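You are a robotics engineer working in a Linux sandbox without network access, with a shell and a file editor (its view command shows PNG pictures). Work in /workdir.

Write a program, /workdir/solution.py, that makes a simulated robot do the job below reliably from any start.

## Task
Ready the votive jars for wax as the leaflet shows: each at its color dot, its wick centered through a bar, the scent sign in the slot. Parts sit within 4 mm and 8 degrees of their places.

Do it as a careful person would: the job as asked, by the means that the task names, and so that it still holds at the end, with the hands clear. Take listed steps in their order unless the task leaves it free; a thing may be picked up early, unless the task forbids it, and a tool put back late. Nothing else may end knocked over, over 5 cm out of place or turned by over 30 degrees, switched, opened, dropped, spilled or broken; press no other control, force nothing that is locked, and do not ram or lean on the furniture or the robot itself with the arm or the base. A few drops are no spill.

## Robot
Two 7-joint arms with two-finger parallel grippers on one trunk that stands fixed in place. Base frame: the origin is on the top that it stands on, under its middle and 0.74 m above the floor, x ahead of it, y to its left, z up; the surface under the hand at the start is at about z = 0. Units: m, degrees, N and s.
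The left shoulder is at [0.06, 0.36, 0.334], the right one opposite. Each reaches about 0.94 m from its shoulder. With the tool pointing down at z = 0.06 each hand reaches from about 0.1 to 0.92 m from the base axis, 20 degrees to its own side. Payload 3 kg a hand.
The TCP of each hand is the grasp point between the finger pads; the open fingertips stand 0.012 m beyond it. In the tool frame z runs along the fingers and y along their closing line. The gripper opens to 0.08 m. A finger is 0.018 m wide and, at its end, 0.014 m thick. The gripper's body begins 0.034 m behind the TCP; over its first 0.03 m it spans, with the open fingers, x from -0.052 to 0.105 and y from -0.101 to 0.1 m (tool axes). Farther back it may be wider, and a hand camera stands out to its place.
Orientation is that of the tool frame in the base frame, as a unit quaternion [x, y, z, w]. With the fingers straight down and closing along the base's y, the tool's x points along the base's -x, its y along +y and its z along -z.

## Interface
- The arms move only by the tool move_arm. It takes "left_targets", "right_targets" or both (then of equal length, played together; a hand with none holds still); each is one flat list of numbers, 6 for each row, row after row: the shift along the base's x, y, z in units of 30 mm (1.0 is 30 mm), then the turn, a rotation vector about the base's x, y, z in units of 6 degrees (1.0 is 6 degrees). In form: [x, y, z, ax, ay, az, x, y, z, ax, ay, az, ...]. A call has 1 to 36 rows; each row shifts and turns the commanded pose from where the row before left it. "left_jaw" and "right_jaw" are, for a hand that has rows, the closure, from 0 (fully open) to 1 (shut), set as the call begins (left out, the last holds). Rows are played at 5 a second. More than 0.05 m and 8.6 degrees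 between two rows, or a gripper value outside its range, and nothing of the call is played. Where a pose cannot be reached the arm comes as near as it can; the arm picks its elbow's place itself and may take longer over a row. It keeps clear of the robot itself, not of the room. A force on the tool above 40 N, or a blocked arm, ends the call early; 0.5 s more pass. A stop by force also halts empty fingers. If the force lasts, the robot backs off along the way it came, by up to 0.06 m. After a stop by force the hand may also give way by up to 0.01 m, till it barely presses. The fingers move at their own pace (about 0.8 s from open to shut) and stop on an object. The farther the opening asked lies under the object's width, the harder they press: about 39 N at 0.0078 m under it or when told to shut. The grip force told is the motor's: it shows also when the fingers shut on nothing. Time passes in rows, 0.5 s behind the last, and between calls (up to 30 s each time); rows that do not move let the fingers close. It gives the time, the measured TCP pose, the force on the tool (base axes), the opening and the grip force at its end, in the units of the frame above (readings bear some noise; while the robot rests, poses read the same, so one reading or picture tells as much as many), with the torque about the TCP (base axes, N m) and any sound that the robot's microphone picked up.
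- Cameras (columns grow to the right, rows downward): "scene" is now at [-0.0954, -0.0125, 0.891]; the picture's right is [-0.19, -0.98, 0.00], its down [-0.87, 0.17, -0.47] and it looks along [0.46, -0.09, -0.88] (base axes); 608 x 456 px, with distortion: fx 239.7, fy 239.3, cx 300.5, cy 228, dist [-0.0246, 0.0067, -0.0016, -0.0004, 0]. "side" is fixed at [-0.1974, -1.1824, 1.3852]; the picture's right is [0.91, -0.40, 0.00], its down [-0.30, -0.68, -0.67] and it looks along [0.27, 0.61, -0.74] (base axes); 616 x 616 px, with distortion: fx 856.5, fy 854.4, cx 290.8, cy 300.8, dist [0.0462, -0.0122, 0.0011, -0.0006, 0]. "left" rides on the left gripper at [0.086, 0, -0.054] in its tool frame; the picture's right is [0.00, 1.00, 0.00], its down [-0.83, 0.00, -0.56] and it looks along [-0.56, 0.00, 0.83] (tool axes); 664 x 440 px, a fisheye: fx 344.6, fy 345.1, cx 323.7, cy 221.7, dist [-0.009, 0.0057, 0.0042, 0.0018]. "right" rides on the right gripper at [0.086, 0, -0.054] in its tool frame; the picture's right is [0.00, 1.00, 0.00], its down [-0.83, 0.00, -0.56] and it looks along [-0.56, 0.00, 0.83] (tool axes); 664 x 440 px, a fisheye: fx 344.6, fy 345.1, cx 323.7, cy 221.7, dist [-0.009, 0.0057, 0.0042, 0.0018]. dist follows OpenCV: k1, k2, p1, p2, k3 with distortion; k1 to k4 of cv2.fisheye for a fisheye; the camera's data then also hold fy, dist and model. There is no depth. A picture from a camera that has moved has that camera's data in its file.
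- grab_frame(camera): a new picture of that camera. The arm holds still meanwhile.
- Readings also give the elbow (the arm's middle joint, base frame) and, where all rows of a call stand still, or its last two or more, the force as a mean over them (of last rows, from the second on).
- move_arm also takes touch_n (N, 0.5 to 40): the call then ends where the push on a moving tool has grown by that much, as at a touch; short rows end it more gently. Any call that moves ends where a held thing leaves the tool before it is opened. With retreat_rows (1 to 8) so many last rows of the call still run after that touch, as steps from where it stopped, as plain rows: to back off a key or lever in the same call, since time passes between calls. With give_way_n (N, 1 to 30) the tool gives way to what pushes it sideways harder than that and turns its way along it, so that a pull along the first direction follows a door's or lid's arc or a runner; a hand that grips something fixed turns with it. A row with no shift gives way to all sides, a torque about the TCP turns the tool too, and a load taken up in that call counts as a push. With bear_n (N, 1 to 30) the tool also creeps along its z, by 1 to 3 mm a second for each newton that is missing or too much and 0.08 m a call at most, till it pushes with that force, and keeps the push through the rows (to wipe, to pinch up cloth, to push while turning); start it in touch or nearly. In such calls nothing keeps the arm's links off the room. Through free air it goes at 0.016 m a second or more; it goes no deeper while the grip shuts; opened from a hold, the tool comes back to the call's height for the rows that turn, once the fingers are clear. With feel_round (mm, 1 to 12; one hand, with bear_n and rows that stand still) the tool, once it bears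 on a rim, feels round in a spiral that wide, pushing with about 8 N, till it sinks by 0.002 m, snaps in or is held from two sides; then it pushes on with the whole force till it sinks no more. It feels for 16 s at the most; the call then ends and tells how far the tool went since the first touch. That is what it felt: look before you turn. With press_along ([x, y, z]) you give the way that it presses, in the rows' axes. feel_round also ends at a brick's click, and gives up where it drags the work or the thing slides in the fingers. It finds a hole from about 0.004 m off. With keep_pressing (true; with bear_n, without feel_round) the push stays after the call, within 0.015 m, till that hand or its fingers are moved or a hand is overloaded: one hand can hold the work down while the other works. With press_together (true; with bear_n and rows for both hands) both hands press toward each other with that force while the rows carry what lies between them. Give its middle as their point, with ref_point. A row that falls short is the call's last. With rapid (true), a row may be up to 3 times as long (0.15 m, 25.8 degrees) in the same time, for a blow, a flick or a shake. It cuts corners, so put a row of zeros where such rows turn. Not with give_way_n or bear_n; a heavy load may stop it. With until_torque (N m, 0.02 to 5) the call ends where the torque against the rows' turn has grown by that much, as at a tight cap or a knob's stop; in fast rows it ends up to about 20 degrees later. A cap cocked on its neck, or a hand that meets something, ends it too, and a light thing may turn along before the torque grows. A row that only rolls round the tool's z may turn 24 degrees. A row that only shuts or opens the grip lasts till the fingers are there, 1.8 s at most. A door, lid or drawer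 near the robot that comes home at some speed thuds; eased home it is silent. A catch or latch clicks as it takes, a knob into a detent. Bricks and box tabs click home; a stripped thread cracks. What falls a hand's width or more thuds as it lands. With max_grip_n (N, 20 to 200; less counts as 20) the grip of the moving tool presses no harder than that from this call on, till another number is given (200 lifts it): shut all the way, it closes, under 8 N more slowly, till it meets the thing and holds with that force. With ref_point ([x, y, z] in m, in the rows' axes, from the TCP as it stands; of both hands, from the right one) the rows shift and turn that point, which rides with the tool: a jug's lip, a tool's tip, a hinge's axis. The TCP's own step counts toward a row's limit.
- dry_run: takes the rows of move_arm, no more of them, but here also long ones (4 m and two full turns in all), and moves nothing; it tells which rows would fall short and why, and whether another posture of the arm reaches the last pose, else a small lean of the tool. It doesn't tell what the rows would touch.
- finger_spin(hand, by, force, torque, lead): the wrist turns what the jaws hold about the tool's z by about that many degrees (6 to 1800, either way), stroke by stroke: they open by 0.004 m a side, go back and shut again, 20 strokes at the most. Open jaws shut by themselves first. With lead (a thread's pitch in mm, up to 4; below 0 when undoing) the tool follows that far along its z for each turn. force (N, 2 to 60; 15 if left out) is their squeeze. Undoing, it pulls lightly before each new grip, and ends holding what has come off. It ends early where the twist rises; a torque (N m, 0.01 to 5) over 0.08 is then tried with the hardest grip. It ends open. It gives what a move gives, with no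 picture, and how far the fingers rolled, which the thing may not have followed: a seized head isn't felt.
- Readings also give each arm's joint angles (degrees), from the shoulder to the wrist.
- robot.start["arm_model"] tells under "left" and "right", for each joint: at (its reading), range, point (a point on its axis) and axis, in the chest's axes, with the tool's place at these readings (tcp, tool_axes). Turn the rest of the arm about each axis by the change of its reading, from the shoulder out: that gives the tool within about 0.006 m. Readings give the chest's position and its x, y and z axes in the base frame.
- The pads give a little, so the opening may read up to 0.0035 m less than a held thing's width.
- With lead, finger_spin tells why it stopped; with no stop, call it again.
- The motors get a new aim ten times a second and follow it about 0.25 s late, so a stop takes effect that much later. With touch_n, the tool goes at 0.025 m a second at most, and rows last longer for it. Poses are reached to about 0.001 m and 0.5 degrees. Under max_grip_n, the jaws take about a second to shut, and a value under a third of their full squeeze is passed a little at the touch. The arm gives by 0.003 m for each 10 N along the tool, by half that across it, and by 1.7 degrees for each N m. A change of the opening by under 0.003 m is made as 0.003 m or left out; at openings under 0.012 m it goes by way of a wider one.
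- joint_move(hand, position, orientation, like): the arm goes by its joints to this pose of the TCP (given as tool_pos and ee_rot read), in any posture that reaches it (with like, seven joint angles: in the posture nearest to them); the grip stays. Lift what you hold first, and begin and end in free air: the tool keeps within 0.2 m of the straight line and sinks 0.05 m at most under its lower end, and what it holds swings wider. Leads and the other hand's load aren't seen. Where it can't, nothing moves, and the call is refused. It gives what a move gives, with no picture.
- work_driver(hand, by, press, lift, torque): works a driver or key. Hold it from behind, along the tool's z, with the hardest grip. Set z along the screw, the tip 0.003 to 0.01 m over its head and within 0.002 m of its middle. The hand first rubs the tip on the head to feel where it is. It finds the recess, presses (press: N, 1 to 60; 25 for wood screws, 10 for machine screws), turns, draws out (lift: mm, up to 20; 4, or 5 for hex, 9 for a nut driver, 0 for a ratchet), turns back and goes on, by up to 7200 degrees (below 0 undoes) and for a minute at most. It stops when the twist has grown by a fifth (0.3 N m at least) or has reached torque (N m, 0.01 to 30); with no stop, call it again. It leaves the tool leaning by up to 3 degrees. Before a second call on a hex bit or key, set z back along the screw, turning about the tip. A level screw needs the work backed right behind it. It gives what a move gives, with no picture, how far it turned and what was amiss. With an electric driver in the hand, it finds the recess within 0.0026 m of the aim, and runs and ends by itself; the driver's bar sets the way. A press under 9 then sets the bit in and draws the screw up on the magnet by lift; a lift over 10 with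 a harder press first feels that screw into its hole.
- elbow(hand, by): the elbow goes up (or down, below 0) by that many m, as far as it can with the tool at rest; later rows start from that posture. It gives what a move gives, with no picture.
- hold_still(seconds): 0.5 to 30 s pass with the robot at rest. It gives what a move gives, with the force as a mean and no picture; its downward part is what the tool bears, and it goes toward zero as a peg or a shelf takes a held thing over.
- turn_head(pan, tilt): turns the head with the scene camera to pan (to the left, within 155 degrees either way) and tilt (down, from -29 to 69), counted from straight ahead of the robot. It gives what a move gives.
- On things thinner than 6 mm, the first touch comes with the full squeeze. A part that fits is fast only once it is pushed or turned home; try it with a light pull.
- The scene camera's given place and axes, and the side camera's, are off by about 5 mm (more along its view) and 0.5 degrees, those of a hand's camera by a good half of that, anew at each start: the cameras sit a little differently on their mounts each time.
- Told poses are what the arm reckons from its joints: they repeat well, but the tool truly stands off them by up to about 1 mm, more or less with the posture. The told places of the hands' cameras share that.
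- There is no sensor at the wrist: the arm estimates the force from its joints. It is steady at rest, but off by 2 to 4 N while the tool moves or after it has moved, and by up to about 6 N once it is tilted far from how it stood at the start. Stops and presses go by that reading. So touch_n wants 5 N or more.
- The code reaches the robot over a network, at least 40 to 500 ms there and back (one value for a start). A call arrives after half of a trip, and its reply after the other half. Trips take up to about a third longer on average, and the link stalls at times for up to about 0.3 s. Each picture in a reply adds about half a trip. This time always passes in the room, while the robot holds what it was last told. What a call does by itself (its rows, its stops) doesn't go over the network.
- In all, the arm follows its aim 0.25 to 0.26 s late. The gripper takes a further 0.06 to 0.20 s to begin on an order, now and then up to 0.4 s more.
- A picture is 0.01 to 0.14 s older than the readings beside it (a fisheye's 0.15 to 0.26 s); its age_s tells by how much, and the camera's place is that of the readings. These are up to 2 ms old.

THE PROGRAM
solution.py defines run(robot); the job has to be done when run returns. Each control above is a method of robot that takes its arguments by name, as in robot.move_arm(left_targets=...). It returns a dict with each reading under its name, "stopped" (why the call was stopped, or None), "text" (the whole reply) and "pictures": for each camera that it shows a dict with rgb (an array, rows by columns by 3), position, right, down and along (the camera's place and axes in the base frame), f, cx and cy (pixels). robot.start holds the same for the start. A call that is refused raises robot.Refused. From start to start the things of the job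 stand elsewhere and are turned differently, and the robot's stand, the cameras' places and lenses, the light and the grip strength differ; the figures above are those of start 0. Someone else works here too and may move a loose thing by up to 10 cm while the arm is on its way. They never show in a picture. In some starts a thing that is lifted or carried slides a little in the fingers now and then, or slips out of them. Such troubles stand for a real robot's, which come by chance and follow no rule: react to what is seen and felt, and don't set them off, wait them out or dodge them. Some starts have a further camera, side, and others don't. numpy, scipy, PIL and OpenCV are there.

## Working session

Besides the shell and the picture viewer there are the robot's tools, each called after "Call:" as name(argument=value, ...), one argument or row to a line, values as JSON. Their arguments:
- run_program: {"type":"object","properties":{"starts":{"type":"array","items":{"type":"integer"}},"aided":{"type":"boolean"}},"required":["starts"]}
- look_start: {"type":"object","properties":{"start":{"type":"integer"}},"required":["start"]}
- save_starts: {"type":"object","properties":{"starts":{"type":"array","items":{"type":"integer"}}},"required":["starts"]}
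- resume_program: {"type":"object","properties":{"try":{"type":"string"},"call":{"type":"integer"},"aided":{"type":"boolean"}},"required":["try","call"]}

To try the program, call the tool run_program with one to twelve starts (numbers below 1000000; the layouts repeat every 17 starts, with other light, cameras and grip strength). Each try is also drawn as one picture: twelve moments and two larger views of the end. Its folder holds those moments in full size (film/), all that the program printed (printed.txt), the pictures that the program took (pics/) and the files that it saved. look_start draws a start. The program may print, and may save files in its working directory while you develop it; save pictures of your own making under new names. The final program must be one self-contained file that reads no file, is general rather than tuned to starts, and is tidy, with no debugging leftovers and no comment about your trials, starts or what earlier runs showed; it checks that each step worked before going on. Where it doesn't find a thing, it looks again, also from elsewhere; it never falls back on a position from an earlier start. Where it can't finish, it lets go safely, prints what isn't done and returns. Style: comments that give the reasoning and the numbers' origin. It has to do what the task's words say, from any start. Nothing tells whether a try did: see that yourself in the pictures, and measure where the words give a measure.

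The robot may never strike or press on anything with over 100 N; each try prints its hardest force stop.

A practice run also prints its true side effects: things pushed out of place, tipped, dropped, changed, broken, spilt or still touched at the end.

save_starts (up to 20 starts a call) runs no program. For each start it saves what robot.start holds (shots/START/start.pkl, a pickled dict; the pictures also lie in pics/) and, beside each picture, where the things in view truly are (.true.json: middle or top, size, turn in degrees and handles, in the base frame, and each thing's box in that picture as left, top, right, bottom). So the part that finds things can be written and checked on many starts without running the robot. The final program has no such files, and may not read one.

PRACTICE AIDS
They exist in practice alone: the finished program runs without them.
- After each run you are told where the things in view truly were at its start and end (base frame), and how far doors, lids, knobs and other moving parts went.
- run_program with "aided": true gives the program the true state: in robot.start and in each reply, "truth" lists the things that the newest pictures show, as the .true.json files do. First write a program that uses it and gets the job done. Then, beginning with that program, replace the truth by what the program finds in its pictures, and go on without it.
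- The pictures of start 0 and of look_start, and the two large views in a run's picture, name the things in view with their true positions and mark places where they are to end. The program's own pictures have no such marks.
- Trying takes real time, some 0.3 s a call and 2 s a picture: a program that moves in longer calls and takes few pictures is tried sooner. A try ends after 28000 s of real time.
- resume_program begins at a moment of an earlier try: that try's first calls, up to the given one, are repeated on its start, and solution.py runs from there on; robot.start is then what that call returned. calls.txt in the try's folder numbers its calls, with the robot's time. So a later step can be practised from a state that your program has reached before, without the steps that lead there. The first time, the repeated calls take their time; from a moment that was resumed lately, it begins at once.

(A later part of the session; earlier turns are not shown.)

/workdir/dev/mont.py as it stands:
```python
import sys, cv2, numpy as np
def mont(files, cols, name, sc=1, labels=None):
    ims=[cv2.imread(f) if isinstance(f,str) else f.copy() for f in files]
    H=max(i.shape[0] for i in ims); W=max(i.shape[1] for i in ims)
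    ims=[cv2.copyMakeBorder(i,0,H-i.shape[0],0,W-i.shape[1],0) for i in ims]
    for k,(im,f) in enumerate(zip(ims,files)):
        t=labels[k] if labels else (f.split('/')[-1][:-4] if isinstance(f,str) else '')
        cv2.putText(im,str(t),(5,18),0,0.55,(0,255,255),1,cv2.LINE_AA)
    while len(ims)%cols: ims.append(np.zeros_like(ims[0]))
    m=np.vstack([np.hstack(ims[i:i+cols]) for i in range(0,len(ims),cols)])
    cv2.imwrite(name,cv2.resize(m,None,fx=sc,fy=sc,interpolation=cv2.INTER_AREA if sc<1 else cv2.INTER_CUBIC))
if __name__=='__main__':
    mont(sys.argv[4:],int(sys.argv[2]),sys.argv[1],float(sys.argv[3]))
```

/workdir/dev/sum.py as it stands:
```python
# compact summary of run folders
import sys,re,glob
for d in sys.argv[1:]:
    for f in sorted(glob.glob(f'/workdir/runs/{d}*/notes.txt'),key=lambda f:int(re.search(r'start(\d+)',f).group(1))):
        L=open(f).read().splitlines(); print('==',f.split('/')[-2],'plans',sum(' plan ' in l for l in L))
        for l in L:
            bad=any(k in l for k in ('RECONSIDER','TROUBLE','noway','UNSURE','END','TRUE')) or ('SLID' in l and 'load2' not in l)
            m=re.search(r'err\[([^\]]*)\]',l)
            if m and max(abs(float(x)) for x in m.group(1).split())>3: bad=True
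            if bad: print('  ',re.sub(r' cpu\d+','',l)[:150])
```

```bash
cd /workdir/dev; python3 sum.py 051 | cut -c1-170 | grep -v "do not agree"; ls -la ../runs/051_start216 | head; cat m1.py; cat off.py | head -40
```

```text
== 051_start214 plans 15
   [115 p23 199s] TROUBLE the left hand ended 372 mm and 46 degrees off its goal (stopped in row 8 (left hand): the held thing left the tool; the command
   [136 p27 229s] refit blue jar err[-58.7 -43. 4. ] t0/90 s0.13c-0.04n460 GONE
   [429 p85 753s] TRUE slide wick bar [-0.5 0.1 -2.9] tilt 4 at [0.349 0.28 0.117]
   [429 p85 753s] load bar err[ 0.3 -0.3 1.3] y-0.3 t4/4 s1.00c0.98n46 SLID [ 0.5 0. 0.5 -0.1 -4.1 0.2] 0.0169
   [463 p92 814s] TROUBLE no way was found to put the bar on the blue jar
   [492 p99 869s] load bar err[0.3 0. 0.5] y-0.0 t5/5 s0.98c0.97n52 SLID [ 0.7 0. -0.9 -0.1 4.9 0.1] 0.0172
   [561 p112 979s] END []
== 051_start215 plans 10
   [188 p36 275s] load wick err[-1.7 -1. 1.1] t2/0 s1.00c0.89n42 SLID [ 3.4 0.4 -0.4 0.1 -1.8 0. ] 0.0032
   [394 p77 583s] END []
== 051_start216 plans 0
   [348 p65 478s] END []
== 051_start217 plans 10
   [353 p73 534s] TRUE slide scent sign [-0.5 -1.8 -3.2] tilt 4 at [0.415 0.027 0.059]
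   [503 p80 712s] END []
== 051_start218 plans 10
   [366 p73 547s] TRUE slide scent sign [-1.1 0.2 1.7] tilt 0 at [ 0.366 -0.02 0.062]
   [388 p77 577s] END []
== 051_start305 plans 11
   [132 p25 186s] noway the right arm would fall short of the blue jar
   [189 p36 261s] load wick err[-1.7 0. 7.9] t1/0 s0.86c0.74n44 SLID [ 0.9 0.3 0.6 -0.1 1.6 -0. ] 0.0023
   [193 p37 266s] load wick err[-2.9 -0.2 7.3] t0/1 s0.84c0.44n44 [ 0.1 0.2 0.3 0.1 -0. 0. ] 0.0023
   [201 p38 278s] TRUE slide tabbed [-1.7 0.3 1. ] tilt 1 at [ 0.352 -0.07 0.13 ]
   [388 p74 538s] TRUE slide scent sign [-0.3 -1.7 -2. ] tilt 2 at [ 0.417 -0.071 0.06 ]
   [388 p74 538s] load sign err[-0.4 1.9 -0.7] y-0.4 t1/2 s1.00c0.91n37 SLID [-1. 0. 3. -0.1 1.2 0.1] 0.0039
   [415 p79 574s] END []
total 58336
drwxr-xr-x   4 agent agent     4096 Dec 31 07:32 .
drwxr-xr-x 165 agent agent     4096 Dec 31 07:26 ..
-rw-r--r--   1 agent agent     7373 Jan  1  1970 calls.txt
drwxr-xr-x   2 agent agent     4096 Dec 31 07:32 film
-rw-r--r--   1 agent agent  1503568 Jan  1  1970 film.png
-rw-r--r--   1 agent agent 58055600 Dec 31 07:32 log.pkl
-rw-r--r--   1 agent agent     4605 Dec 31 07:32 notes.txt
drwxr-xr-x   2 agent agent     4096 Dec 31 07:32 pics
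-rw-r--r--   1 agent agent      710 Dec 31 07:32 printed.txt
import pickle,sys,numpy as np,cv2
run=sys.argv[1]; idx=[int(a) for a in sys.argv[2:]]
L=pickle.load(open(f'/workdir/runs/{run}/log.pkl','rb'))
ims=[]
for i in idx:
    im=np.ascontiguousarray(L[i][2]['rgb']).copy(); cv2.putText(im,str(i),(5,25),0,0.8,(255,0,0),2); ims.append(im)
while len(ims)%2: ims.append(ims[0]*0)
m=np.vstack([np.hstack(ims[k:k+2]) for k in range(0,len(ims),2)])
cv2.imwrite('/workdir/v/m.png',m[:,:,::-1])
# offline harness: loads the program's source and turns logs into Views
import glob, pickle, time, sys
exec(''.join(open(f).read() for f in sorted(glob.glob('/workdir/src/*.py'))))
from mont import mont
def note(*a): pass
np.set_printoptions(precision=3,suppress=True,linewidth=200)
START=pickle.load(open('/workdir/shots/0/start.pkl','rb'))
MODELS={h:ArmModel(START['arm_model'][h],START['chest position']) for h in HANDS}
def tool_of(r,h): return pose_of(r[h+'_tool_pos'],Rotation.from_quat(r[h+'_ee_rot']).as_matrix())
def views_of(run,first=(2,6),white=None):
    L=pickle.load(open(f'/workdir/runs/{run}/log.pkl','rb')); cams={h:Camera() for h in HANDS}; out=[None]*len(L)
    if white is not None:
        for c in cams.values(): c.white=np.array(white,np.float32)
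    for i in list(first)+[i for i in range(len(L)) if i not in first]:
        tag,h,p,r=L[i]
        if h not in HANDS: continue
        o=HANDS[1-HANDS.index(h)]
        sc=placed(HAND_BODY[:3]+fingers(r[h+'_opening']),tool_of(r,h),0.002)+MODELS[o].links(r[o+'_joint angles'])+placed(HAND_BODY+fingers(r[o+'_opening']),tool_of(r,o),0.002)+MODELS[h].links(r[h+'_joint angles'])[:7]+placed(MODELS[h].pedestal+MODELS[o].pedestal+HEAD_POST,np.eye(4),0.006)
        v=View(p,pose_of(r[h+'_tool_pos'],(camera_pose(p)@inverse(CAMERA_MOUNT))[:3,:3])@CAMERA_MOUNT,cams[h],sc); v.r=r; v.hand=h; v.tag=tag; out[i]=v
    return out,cams
def draw(v,things,solids=(),img=None,sc=1):
    im=cv2.resize(v.picture['rgb'][:,:,::-1].copy(),None,fx=sc,fy=sc,interpolation=cv2.INTER_CUBIC) if img is None else img
    for shape,pose in things:
        _,e,_=silhouette(shape.outline,(inverse(pose)@v.pose)[None,:3,3]); P=apply(pose,shape.outline[e,POINT])
        hid=v.hidden(P,v.screens+list(solids)+placed(shape.solids,pose,-0.0006))
        for (x,y),h in zip(v.project(P),hid):
            x,y=int(round((x+.5)*sc-.5)),int(round((y+.5)*sc-.5))
            if 0<=x<im.shape[1] and 0<=y<im.shape[0]: cv2.circle(im,(x,y),1 if sc>1 else 0,(255,0,0) if h else (255,0,255),-1)
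    return im
def classes(v):
    pal=dict(amber=(0,128,255),green=(0,255,0),blue=(255,0,0),tan=(0,255,255),pale=(255,255,255),dark=(255,0,255))
    im=sum(v.maps[k][...,None]*np.array(c) for k,c in pal.items())
    fr=cv2.resize(v.free.astype(np.float32),None,fx=4,fy=4)[:440,:664,None]
    return np.clip(im*(0.4+0.6*fr)+30*(1-fr),0,255).astype(np.uint8)
```

```bash
cd /workdir; ls; ls dev; wc -l src/*; cat src/60_bench.py
```

```text
dev
pics
runs
shots
solution.py
src
src_v1
src_v10
src_v2
src_v3
src_v4
src_v5
src_v6
src_v7
src_v8
src_v9
start0
v
b1.py
b2.py
b3.py
b4.py
build.sh
c1.py
e1.py
e10.py
e11.py
e12.py
e2.py
e3.py
e4.py
e5.py
e6.py
e7.py
e8.py
e9.py
ed.py
final.py
final_v10.py
final_v9.py
g0.py
g1.py
g2.py
g3.py
g4.py
h1.py
h2.pkl
h2.py
h3.py
h4.py
k1.py
k2.py
k3.py
k4.py
k5.py
lint.py
logm.py
logm2.py
m1.py
m2.py
mont.py
off.py
p1.py
p2.py
p3.py
p4.py
p5.py
p6.py
p7.py
pl.py
q1.py
q2.py
q3.py
s1.py
s2.py
s3.py
s4.py
s5.py
s6.py
spy.py
sum.py
t1.py
t2.py
t3.py
t4.py
t5.py
t6.py
t7.py
t8.py
vis0.py
w1.py
w2.py
xlib.py
y1.py
y10.py
y11.py
y12.py
y2.py
y3.py
y3b.py
y4.pkl
y4.py
y5.py
y6.py
y7.py
y8.py
y9.py
z1.py
z2.pkl
z2.py
z3.py
   192 src/10_geometry.py
   185 src/20_robot_shape.py
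   249 src/30_shapes.py
   550 src/40_vision.py
   325 src/50_arm.py
   365 src/60_bench.py
   406 src/70_handling.py
   286 src/80_job.py
  2558 total


# ----------------------------------------------------------------------------
# The bench: what is known about the things, and looking for them
# ----------------------------------------------------------------------------

class Thing:
    def __init__(self, shape, pose):
        self.shape, self.pose = shape, pose
        self.is_vouched = False     # seen just now from several sides
        self.is_doubtful = False    # it may have fallen, so it isn't sure which way up it is

    def solids(self):
        return placed(self.shape.solids, self.pose)

    @property
    def middle(self):
        return apply(self.pose, self.shape.middle)

    @property
    def points(self):
        return apply(self.pose, self.shape.outline[:, POINT])


# A pose of an arm's tool for looking at something, and the direction of that look.
Viewpoint = collections.namedtuple("Viewpoint", "merit arm pose ray")

STOCK = {**dict.fromkeys(JARS.values(), 1), BLOCK: 1, SIGN: 1, BAR: 3, WICK: 3}
TABLE = box((-2, 2), (-2, 2), (-1, 0))
# Where things may be that have not been seen. The leaflet is 0.27 m high.
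ANY_PART = box((-2, 2), (-2, 2), (-1, PARTS_HEIGHT))
ANY_LEAFLET = box((0.42, 2), (-2, 2), (-1, 0.28))
# The tray is screwed to the table, so the room is told from it, with 0.01 to 0.02 m to spare:
# the walls behind and to the left, and a shelf with its brackets on the one behind.
WALLS = [box((0.42, 2), (-2, 2), (-1, 2)), box((-2, 2), (0.80, 2), (-1, 2)),
         box((0.27, 2), (-2, 2), (0.645, 2))]
# Parts are sought well inside the table's edges, which look like wicks before the pale walls.
WORK_AREA = box((-0.38, 0.38), (-0.62, 0.62), (-1, 1))
# The leaflet and the supplies stand behind the parts. One that isn't found keeps its side shut.
PROPS = {LEAFLET: box((0.1, 0.45), (-0.4, 0.4), (0, 0.28)),
         WAX_BOX: box((0.26, 0.45), (0.3, 0.9), (0, 0.15)),
         TIN: box((0.29, 0.45), (-0.9, -0.3), (0, 0.12))}


class Bench:
    def __init__(self, robot):
        self.robot, self.readings = robot, robot.start
        self.arms = [Arm(self, hand) for hand in HANDS]
        self.tray, self.things, self.lost, self.ever_lost = None, [], [], set()
        # Room kept out of: where unseen parts may be, props not found, and places bumped into.
        self.unseen, self.shut_off, self.shunned = [], [], []
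        self.known_ys = [y for arm in self.arms for y in (arm.pose[1, 3], arm.model.shoulder[1])]

    def other(self, arm):
        return self.arms[1 - self.arms.index(arm)]

    def all(self, shape):
        return [thing for thing in self.things if thing.shape is shape]

    @contextlib.contextmanager
    def imagining(self, things):
        """For planning ahead: as if these were the things on the table."""
        real, self.things = self.things, things
        try:
            yield
        finally:
            self.things = real

    def solids(self, but=()):
        return [solid for thing in self.things if thing not in but for solid in thing.solids()]

    def surroundings(self, but=()):
        """Everything but the arms. The room beside the table is unknown, so the arms keep
        within a hand's width and a bit of where things or the robot are known to stand."""
        sides = [box((-2, 2), (max(self.known_ys) + 0.21, 3), (-1, 2)),
                 box((-2, 2), (-3, min(self.known_ys) - 0.24), (-1, 2))]
        walls = placed(WALLS, self.tray.pose if self.tray else shift(0.3))
        return ([TABLE] + walls + sides + self.unseen + self.shut_off + self.shunned
                + placed(HEAD_POST, np.eye(4), 0.008) + self.solids(but))

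    def obstacles(self, arm, but=(), parked=False):
        """What an arm has to keep clear of, with the other arm as it stands or parked."""
        other = self.other(arm)
        links = other.parked_solids if parked else other.own_solids()
        return (self.surroundings([*but, arm.load]) + placed(links, np.eye(4), 0.012)
                + placed(other.model.pedestal, np.eye(4), 0.005))

    def look_from(self, arm, pose):
        """A view from that pose of the tool or a little above, or None where there is no way."""
        self.other(arm).park()
        for rise in (0, 0.06):
            with contextlib.suppress(NoWay):
                arm.travel(shift(z=rise) @ pose, 0.0)
                return arm.look()
        return None

    def overview(self, arm, offset=0.0):
        """From 0.44 m a picture spans the table's middle, or one side's back, far or near part."""
        side = arm.model.shoulder[1]
        places = ((0.34, 0, 34), (0.34, 1.25, -16), (0.36, 1.15, 14), (0.33, 1, 42))
        poses = [arm.pose_to_see((x, share * side - np.sign(side) * offset, 0.44), 0, 0, pitch)
                 for x, share, pitch in places]
        views = [self.look_from(arm, pose) for pose in poses]
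        return [view for view in views if view]

    def clear_the_view(self):
        """Both hands rise over the leaflet, come out from under the shelf, and park."""
        for arm in self.arms:
            arm.slide(shift(z=max(0, 0.32 - arm.pose[2, 3])) @ arm.pose)
            arm.slide(shift(x=min(0, 0.48 - arm.pose[0, 3])) @ arm.pose)
        arms = sorted(self.arms, key=lambda arm: -abs(arm.pose[1, 3]))
        try:
            arms[0].park()
        except NoWay:
            arms.reverse()
            arms[0].park()
        arms[1].park()

    def find_tray(self, arm, views):
        for offset in (0.1, -0.1, None):
            fits = [fit for view in views for fit in search(TRAY, [view], [])]
            if fits or offset is None:
                break
            views = self.overview(arm, offset)
        if not fits:
            raise Trouble("the tray was not found")
        self.tray = Thing(TRAY, max(fits, key=evidence).pose)
        self.things.append(self.tray)

    def calibrate(self, arm, views):
        """Finds how the camera truly sits on its hand, from views of the tray from all round."""
        middle = apply(self.tray.pose, (0, 0, TRAY_TOP))
        reach, inward = heading(middle - arm.model.shoulder), -np.sign(arm.model.shoulder[1])
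        close = [self.look_from(arm, arm.pose_to_see(middle, 0.27, reach + inward * yaw, pitch))
                 for yaw, pitch in ((-60, 30), (0, 0), (60, 30), (120, 20))]
        views = views + [view for view in close if view]
        # The tray's known height keeps the camera's distance from trading against it.
        fit = fit_outline(TRAY, self.tray.pose, views, [], np.array([.01, .01, 1e-5, .05, .05, 3]),
                          reaches=(10, 7, 4, 3, 2, 2), camera=arm.camera)
        if fit.sharp < 0.7:
            raise Trouble(f"the {arm.hand} camera's views of the tray do not agree")
        self.tray.pose = shift(*fit.pose[:2, 3]) @ turn("z", heading(fit.pose[:3, 0]))
        return views

    def find_leaflet(self, views):
        """It stands behind the tray and faces the robot."""
        poses = np.array([self.tray.pose @ shift(x, y) @ turn("z", yaw)
                          for x in np.arange(0.08, 0.3, 0.015) for y in np.arange(-0.24, 0.25, 0.03)
                          for yaw in range(-32, 33, 4)])
        patches = [Patches(view, LEAFLET.colour, self.solids()) for view in views]
        best = poses[np.argsort(-colour_scores(LEAFLET, poses, patches, 0.01))[:6]]
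        slack = flat_slack(LEAFLET, best[0], 0.012, 3)
        fit = fit_outline(LEAFLET, climb(LEAFLET, best, patches, slack), views,
                          self.solids(), slack)
        if is_sure(fit):
            self.things.append(Thing(LEAFLET, fit.pose))
        return is_sure(fit)

    def find_supplies(self, views):
        for shape in (WAX_BOX, TIN):
            zone = PROPS[shape].at(self.tray.pose)
            fits = search(shape, views, self.solids(),
                          area=lambda points: zone.distance(points) < 0.1)
            self.things += [Thing(shape, fit.pose) for fit in fits]
        self.shut_off = [zone.at(self.tray.pose) for shape, zone in PROPS.items()
                         if not self.all(shape)]

    def find_sign_in_block(self, views):
        for block in self.all(BLOCK):
            pose = block.pose @ shift(z=SIGN_IN_BLOCK)
            fit = fit_outline(SIGN, pose, views, self.solids(), np.array([1e-3] * 3 + [1, 1, 1]))
            if fit.sharp > 0.4 and fit.colour > 0.1:
                return [at_height_of(pose, fit)]
        return []

    def missing(self):
        return {shape: count - len(self.all(shape)) for shape, count in STOCK.items()
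                if len(self.all(shape)) < count}

    def add(self, shape, fits, views):
        for fit in fits:
            pose = fit.pose
            if shape is SIGN:
                pose = SIGN.nearest(sprig_up(pose, views, self.solids()), SIGN_FACING)
            self.things.append(Thing(shape, pose))
            self.things[-1].is_doubtful = shape in self.ever_lost or pose[2, 2] < 0.95
            self.known_ys += [pose[1, 3]] if shape.grips else []
            note('found', self.things[-1], fit)

    def in_work_area(self, points):
        return WORK_AREA.at(self.tray.pose).distance(points) < 0

    def add_missing(self, views, near=None):
        """Looks for what is missing on the table and, near a point, in any attitude."""
        for shape, count in self.missing().items():
            fits = self.find_sign_in_block(views) if shape is SIGN else []
            fits = fits or search(shape, views, self.solids() + self.shut_off, count,
                                  area=self.in_work_area)
            poor = [fit for fit in fits if fit.sharp < 0.8 and near is not None]
            self.add(shape, [fit for fit in fits if fit.sharp >= 0.8 or near is None], views)
            if near is not None and shape in self.missing():
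                # It may lie on the tray, or in or behind a jar.
                masks = self.solids([self.tray, *self.jars()])
                walls = [solid for jar in self.jars() for solid in placed(JAR_WALL, jar.pose)]
                fallen = search_anyhow(shape, views, [TABLE, *masks, *walls, *self.tray.solids()],
                                       masks, near)
                fallen = [fit for fit in fallen if self.in_work_area(fit.pose[:3, 3])]
                self.add(shape, sorted(poor + fallen, key=evidence)[-1:], views)

    def survey(self):
        """Finds the tray and all that stands round it; returns the tray's pose and the views."""
        self.things, self.tray, self.unseen = [], None, [ANY_PART, ANY_LEAFLET]
        self.clear_the_view()
        views, close = [], []
        for arm in self.arms[::-1]:
            own = self.overview(arm)
            if not self.tray:
                self.find_tray(arm, own)
            views += own
            if not self.all(LEAFLET) and self.find_leaflet(views):
                self.unseen = [ANY_PART]
            close += self.calibrate(arm, own)[len(own):]
        for leaflet in self.all(LEAFLET):
            leaflet.pose = fit_outline(LEAFLET, leaflet.pose, views + close, self.tray.solids(),
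                                       flat_slack(LEAFLET, leaflet.pose, 0.01, 2)).pose
        self.find_supplies(views)
        self.add_missing(views)
        self.unseen = []
        return self.tray.pose, views + close

    def screens_of(self, thing):
        """What can hide a thing. One that is in a jar shows through the jar's mouth."""
        middles = np.array([solid.pose[:3, 3] for solid in thing.solids()])
        around = [jar for jar in self.jars()
                  if jar is not thing and jar.solids()[0].distance(middles).min() < 0]
        return self.solids([thing] + around) + [
            solid for jar in around for solid in placed(JAR_WALL, jar.pose)]

    def viewpoints(self, thing):
        """Poses of the arms from which a thing would show, with the other arm parked."""
        points, result = apply(thing.pose, thing.shape.outline[::3, POINT]), []
        screens = self.screens_of(thing) + HEAD_POST
        screens += [solid for arm in self.arms for solid in arm.model.pedestal]
        for arm in self.arms:
            reach = heading(thing.middle - arm.model.shoulder)
            poses = np.array([arm.pose_to_see(thing.middle, distance, reach + yaw, pitch)
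                              for distance in (0.24, 0.3, 0.37) for pitch in (-20, 0, 20, 40)
                              for yaw in range(-150, 151, 25)])
            ease, gaps = arm.judge(poses, HAND_BODY + fingers(0), self.obstacles(arm, parked=True))
            for index in np.flatnonzero((gaps > 0.02) & (ease > 0.2)):
                eye = (poses[index] @ arm.mount)[:3, 3]
                share = 1 - hidden_from(eye, points, screens).mean()
                merit = share - norm(eye - thing.middle) - 0.2 * (1 - ease[index])
                result.append(Viewpoint(merit, arm, poses[index], unit(thing.middle - eye)))
        return result

    def views_of(self, thing, count):
        """Views of a thing, or of where it was, from directions far apart."""
        viewpoints, views = self.viewpoints(thing), []

        def merit(point):
            angles = [angle_between(point.ray, thing.middle - view.pose[:3, 3]) for view in views]
            effort = apart(point.pose, point.arm.pose)[0] + (not self.other(point.arm).is_parked)
            return point.merit + min(angles + [50]) / 60 - 0.3 * effort

        for _ in range(count):
            tries = (self.look_from(point.arm, point.pose)
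                     for point in sorted(viewpoints, key=merit, reverse=True)[:6])
            views += map(self.trued, itertools.islice(filter(None, tries), 1))
        return views

    def refit(self, thing, views):
        """Fits a thing anew where it should be, and keeps the pose if the fit is sure."""
        shape, pose, solids = thing.shape, thing.pose, self.screens_of(thing)
        # What a view leaves open, such as a thin thing's distance, stays as it was known.
        fit = fit_outline(shape, pose, views, solids, flat_slack(shape, pose, 0.0015, 1.5),
                          reaches=(6, 4, 3, 2))
        note('', first := fit) if 0 else (first := fit)
        if fit.sharp < 0.85:
            moved_fit = follow(shape, pose, views, solids, flat_slack(shape, pose, 0.005, 5))
            moved_fit = settled(shape, likeliest(fit, moved_fit), views, solids)
            fit = moved_fit if quality(moved_fit) > 0.95 else fit
        if is_sure(fit):
            thing.pose = shape.nearest(at_height_of(pose, fit).pose, pose)
        note('refit', thing, first, '' if fit is first else fit, '' if is_sure(fit) else 'GONE' if is_gone(fit) else 'UNSURE')
        return fit

    def lose(self, thing):
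        self.things.remove(thing)
        self.lost.append(thing)
        self.ever_lost.add(thing.shape)

    def check(self, things, views, strict=False):
        """Refits the things that the views should show; tells whether none of them is lost.

        A thing is lost if it is plainly gone. With strict, any doubt is enough, unless
        it has just been seen from several sides.
        """
        count = len(self.lost)
        for thing in things:
            near = [view for view in views if norm(thing.middle - view.pose[:3, 3]) < 0.45]
            shows = near and rate(thing.shape, thing.pose, near, self.screens_of(thing)).points > 20
            must_show = strict and not thing.is_vouched
            if shows or must_show:
                fit = self.refit(thing, near or views)
                if not is_sure(fit) and (must_show or is_gone(fit)):
                    self.lose(thing)
        return len(self.lost) == count

    def parts(self):
        return [thing for thing in self.things if thing.shape.grips]

    def jars(self):
        return [thing for thing in self.things if thing.shape in JARS.values()]

    def is_over_tray(self, point):
        return self.tray.solids()[0].distance(np.r_[point[:2], TRAY_TOP / 2]) < 0

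    def on_table(self):
        return [thing for thing in self.parts() if not self.is_over_tray(thing.middle)]

    def tray_shift(self, view):
        """How the tray stands in a close view, against where the survey has it."""
        fit = fit_outline(TRAY, self.tray.pose, [view], self.solids([self.tray]),
                          np.array([0.001, 0.001, 0.0005, 0.05, 0.05, 0.1]))
        note('tray', fit, np.round((fit.pose - self.tray.pose)[:3, 3] * 1000, 1))
        is_clear = fit.sharp > 0.6 and fit.points > 25
        return fit.pose @ inverse(self.tray.pose) if is_clear else np.eye(4)

    def trued(self, view):
        """The view, placed by the tray in it, so that the arm's own error drops out."""
        back = inverse(self.tray_shift(view))
        view.told, view.screens = back @ view.told, placed(view.screens, back)
        return view

    def look_round(self, thing):
        """Looks from four sides at a thing or its last place, for all that may have moved."""
        views = self.views_of(thing, 4)
        if not views:
            return
        self.check([other for other in self.parts() if norm(other.middle - thing.middle) < 0.2],
                   views)
        for each in list(self.lost):
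            if each.shape in self.missing() and is_sure(self.refit(each, views)):
                each.is_vouched = True
                self.lost.remove(each)
                self.things.append(each)
        self.add_missing(views, thing.middle)

    def find_lost(self):
        """Looks for missing parts round where they were, then on the tray, then all over."""
        for arm in self.arms:
            arm.rise_clear()
        self.unseen = [ANY_PART]
        while self.lost:
            thing = self.lost[0]
            if thing.shape in self.missing():
                self.look_round(thing)
            self.lost = [each for each in self.lost if each is not thing]
        for offset in (0.12, None, -0.08, 0):
            if self.missing() and offset is None:
                self.look_round(self.tray)
            elif self.missing():
                self.add_missing([view for arm in self.arms for view in self.overview(arm, offset)])
        self.unseen = []
```

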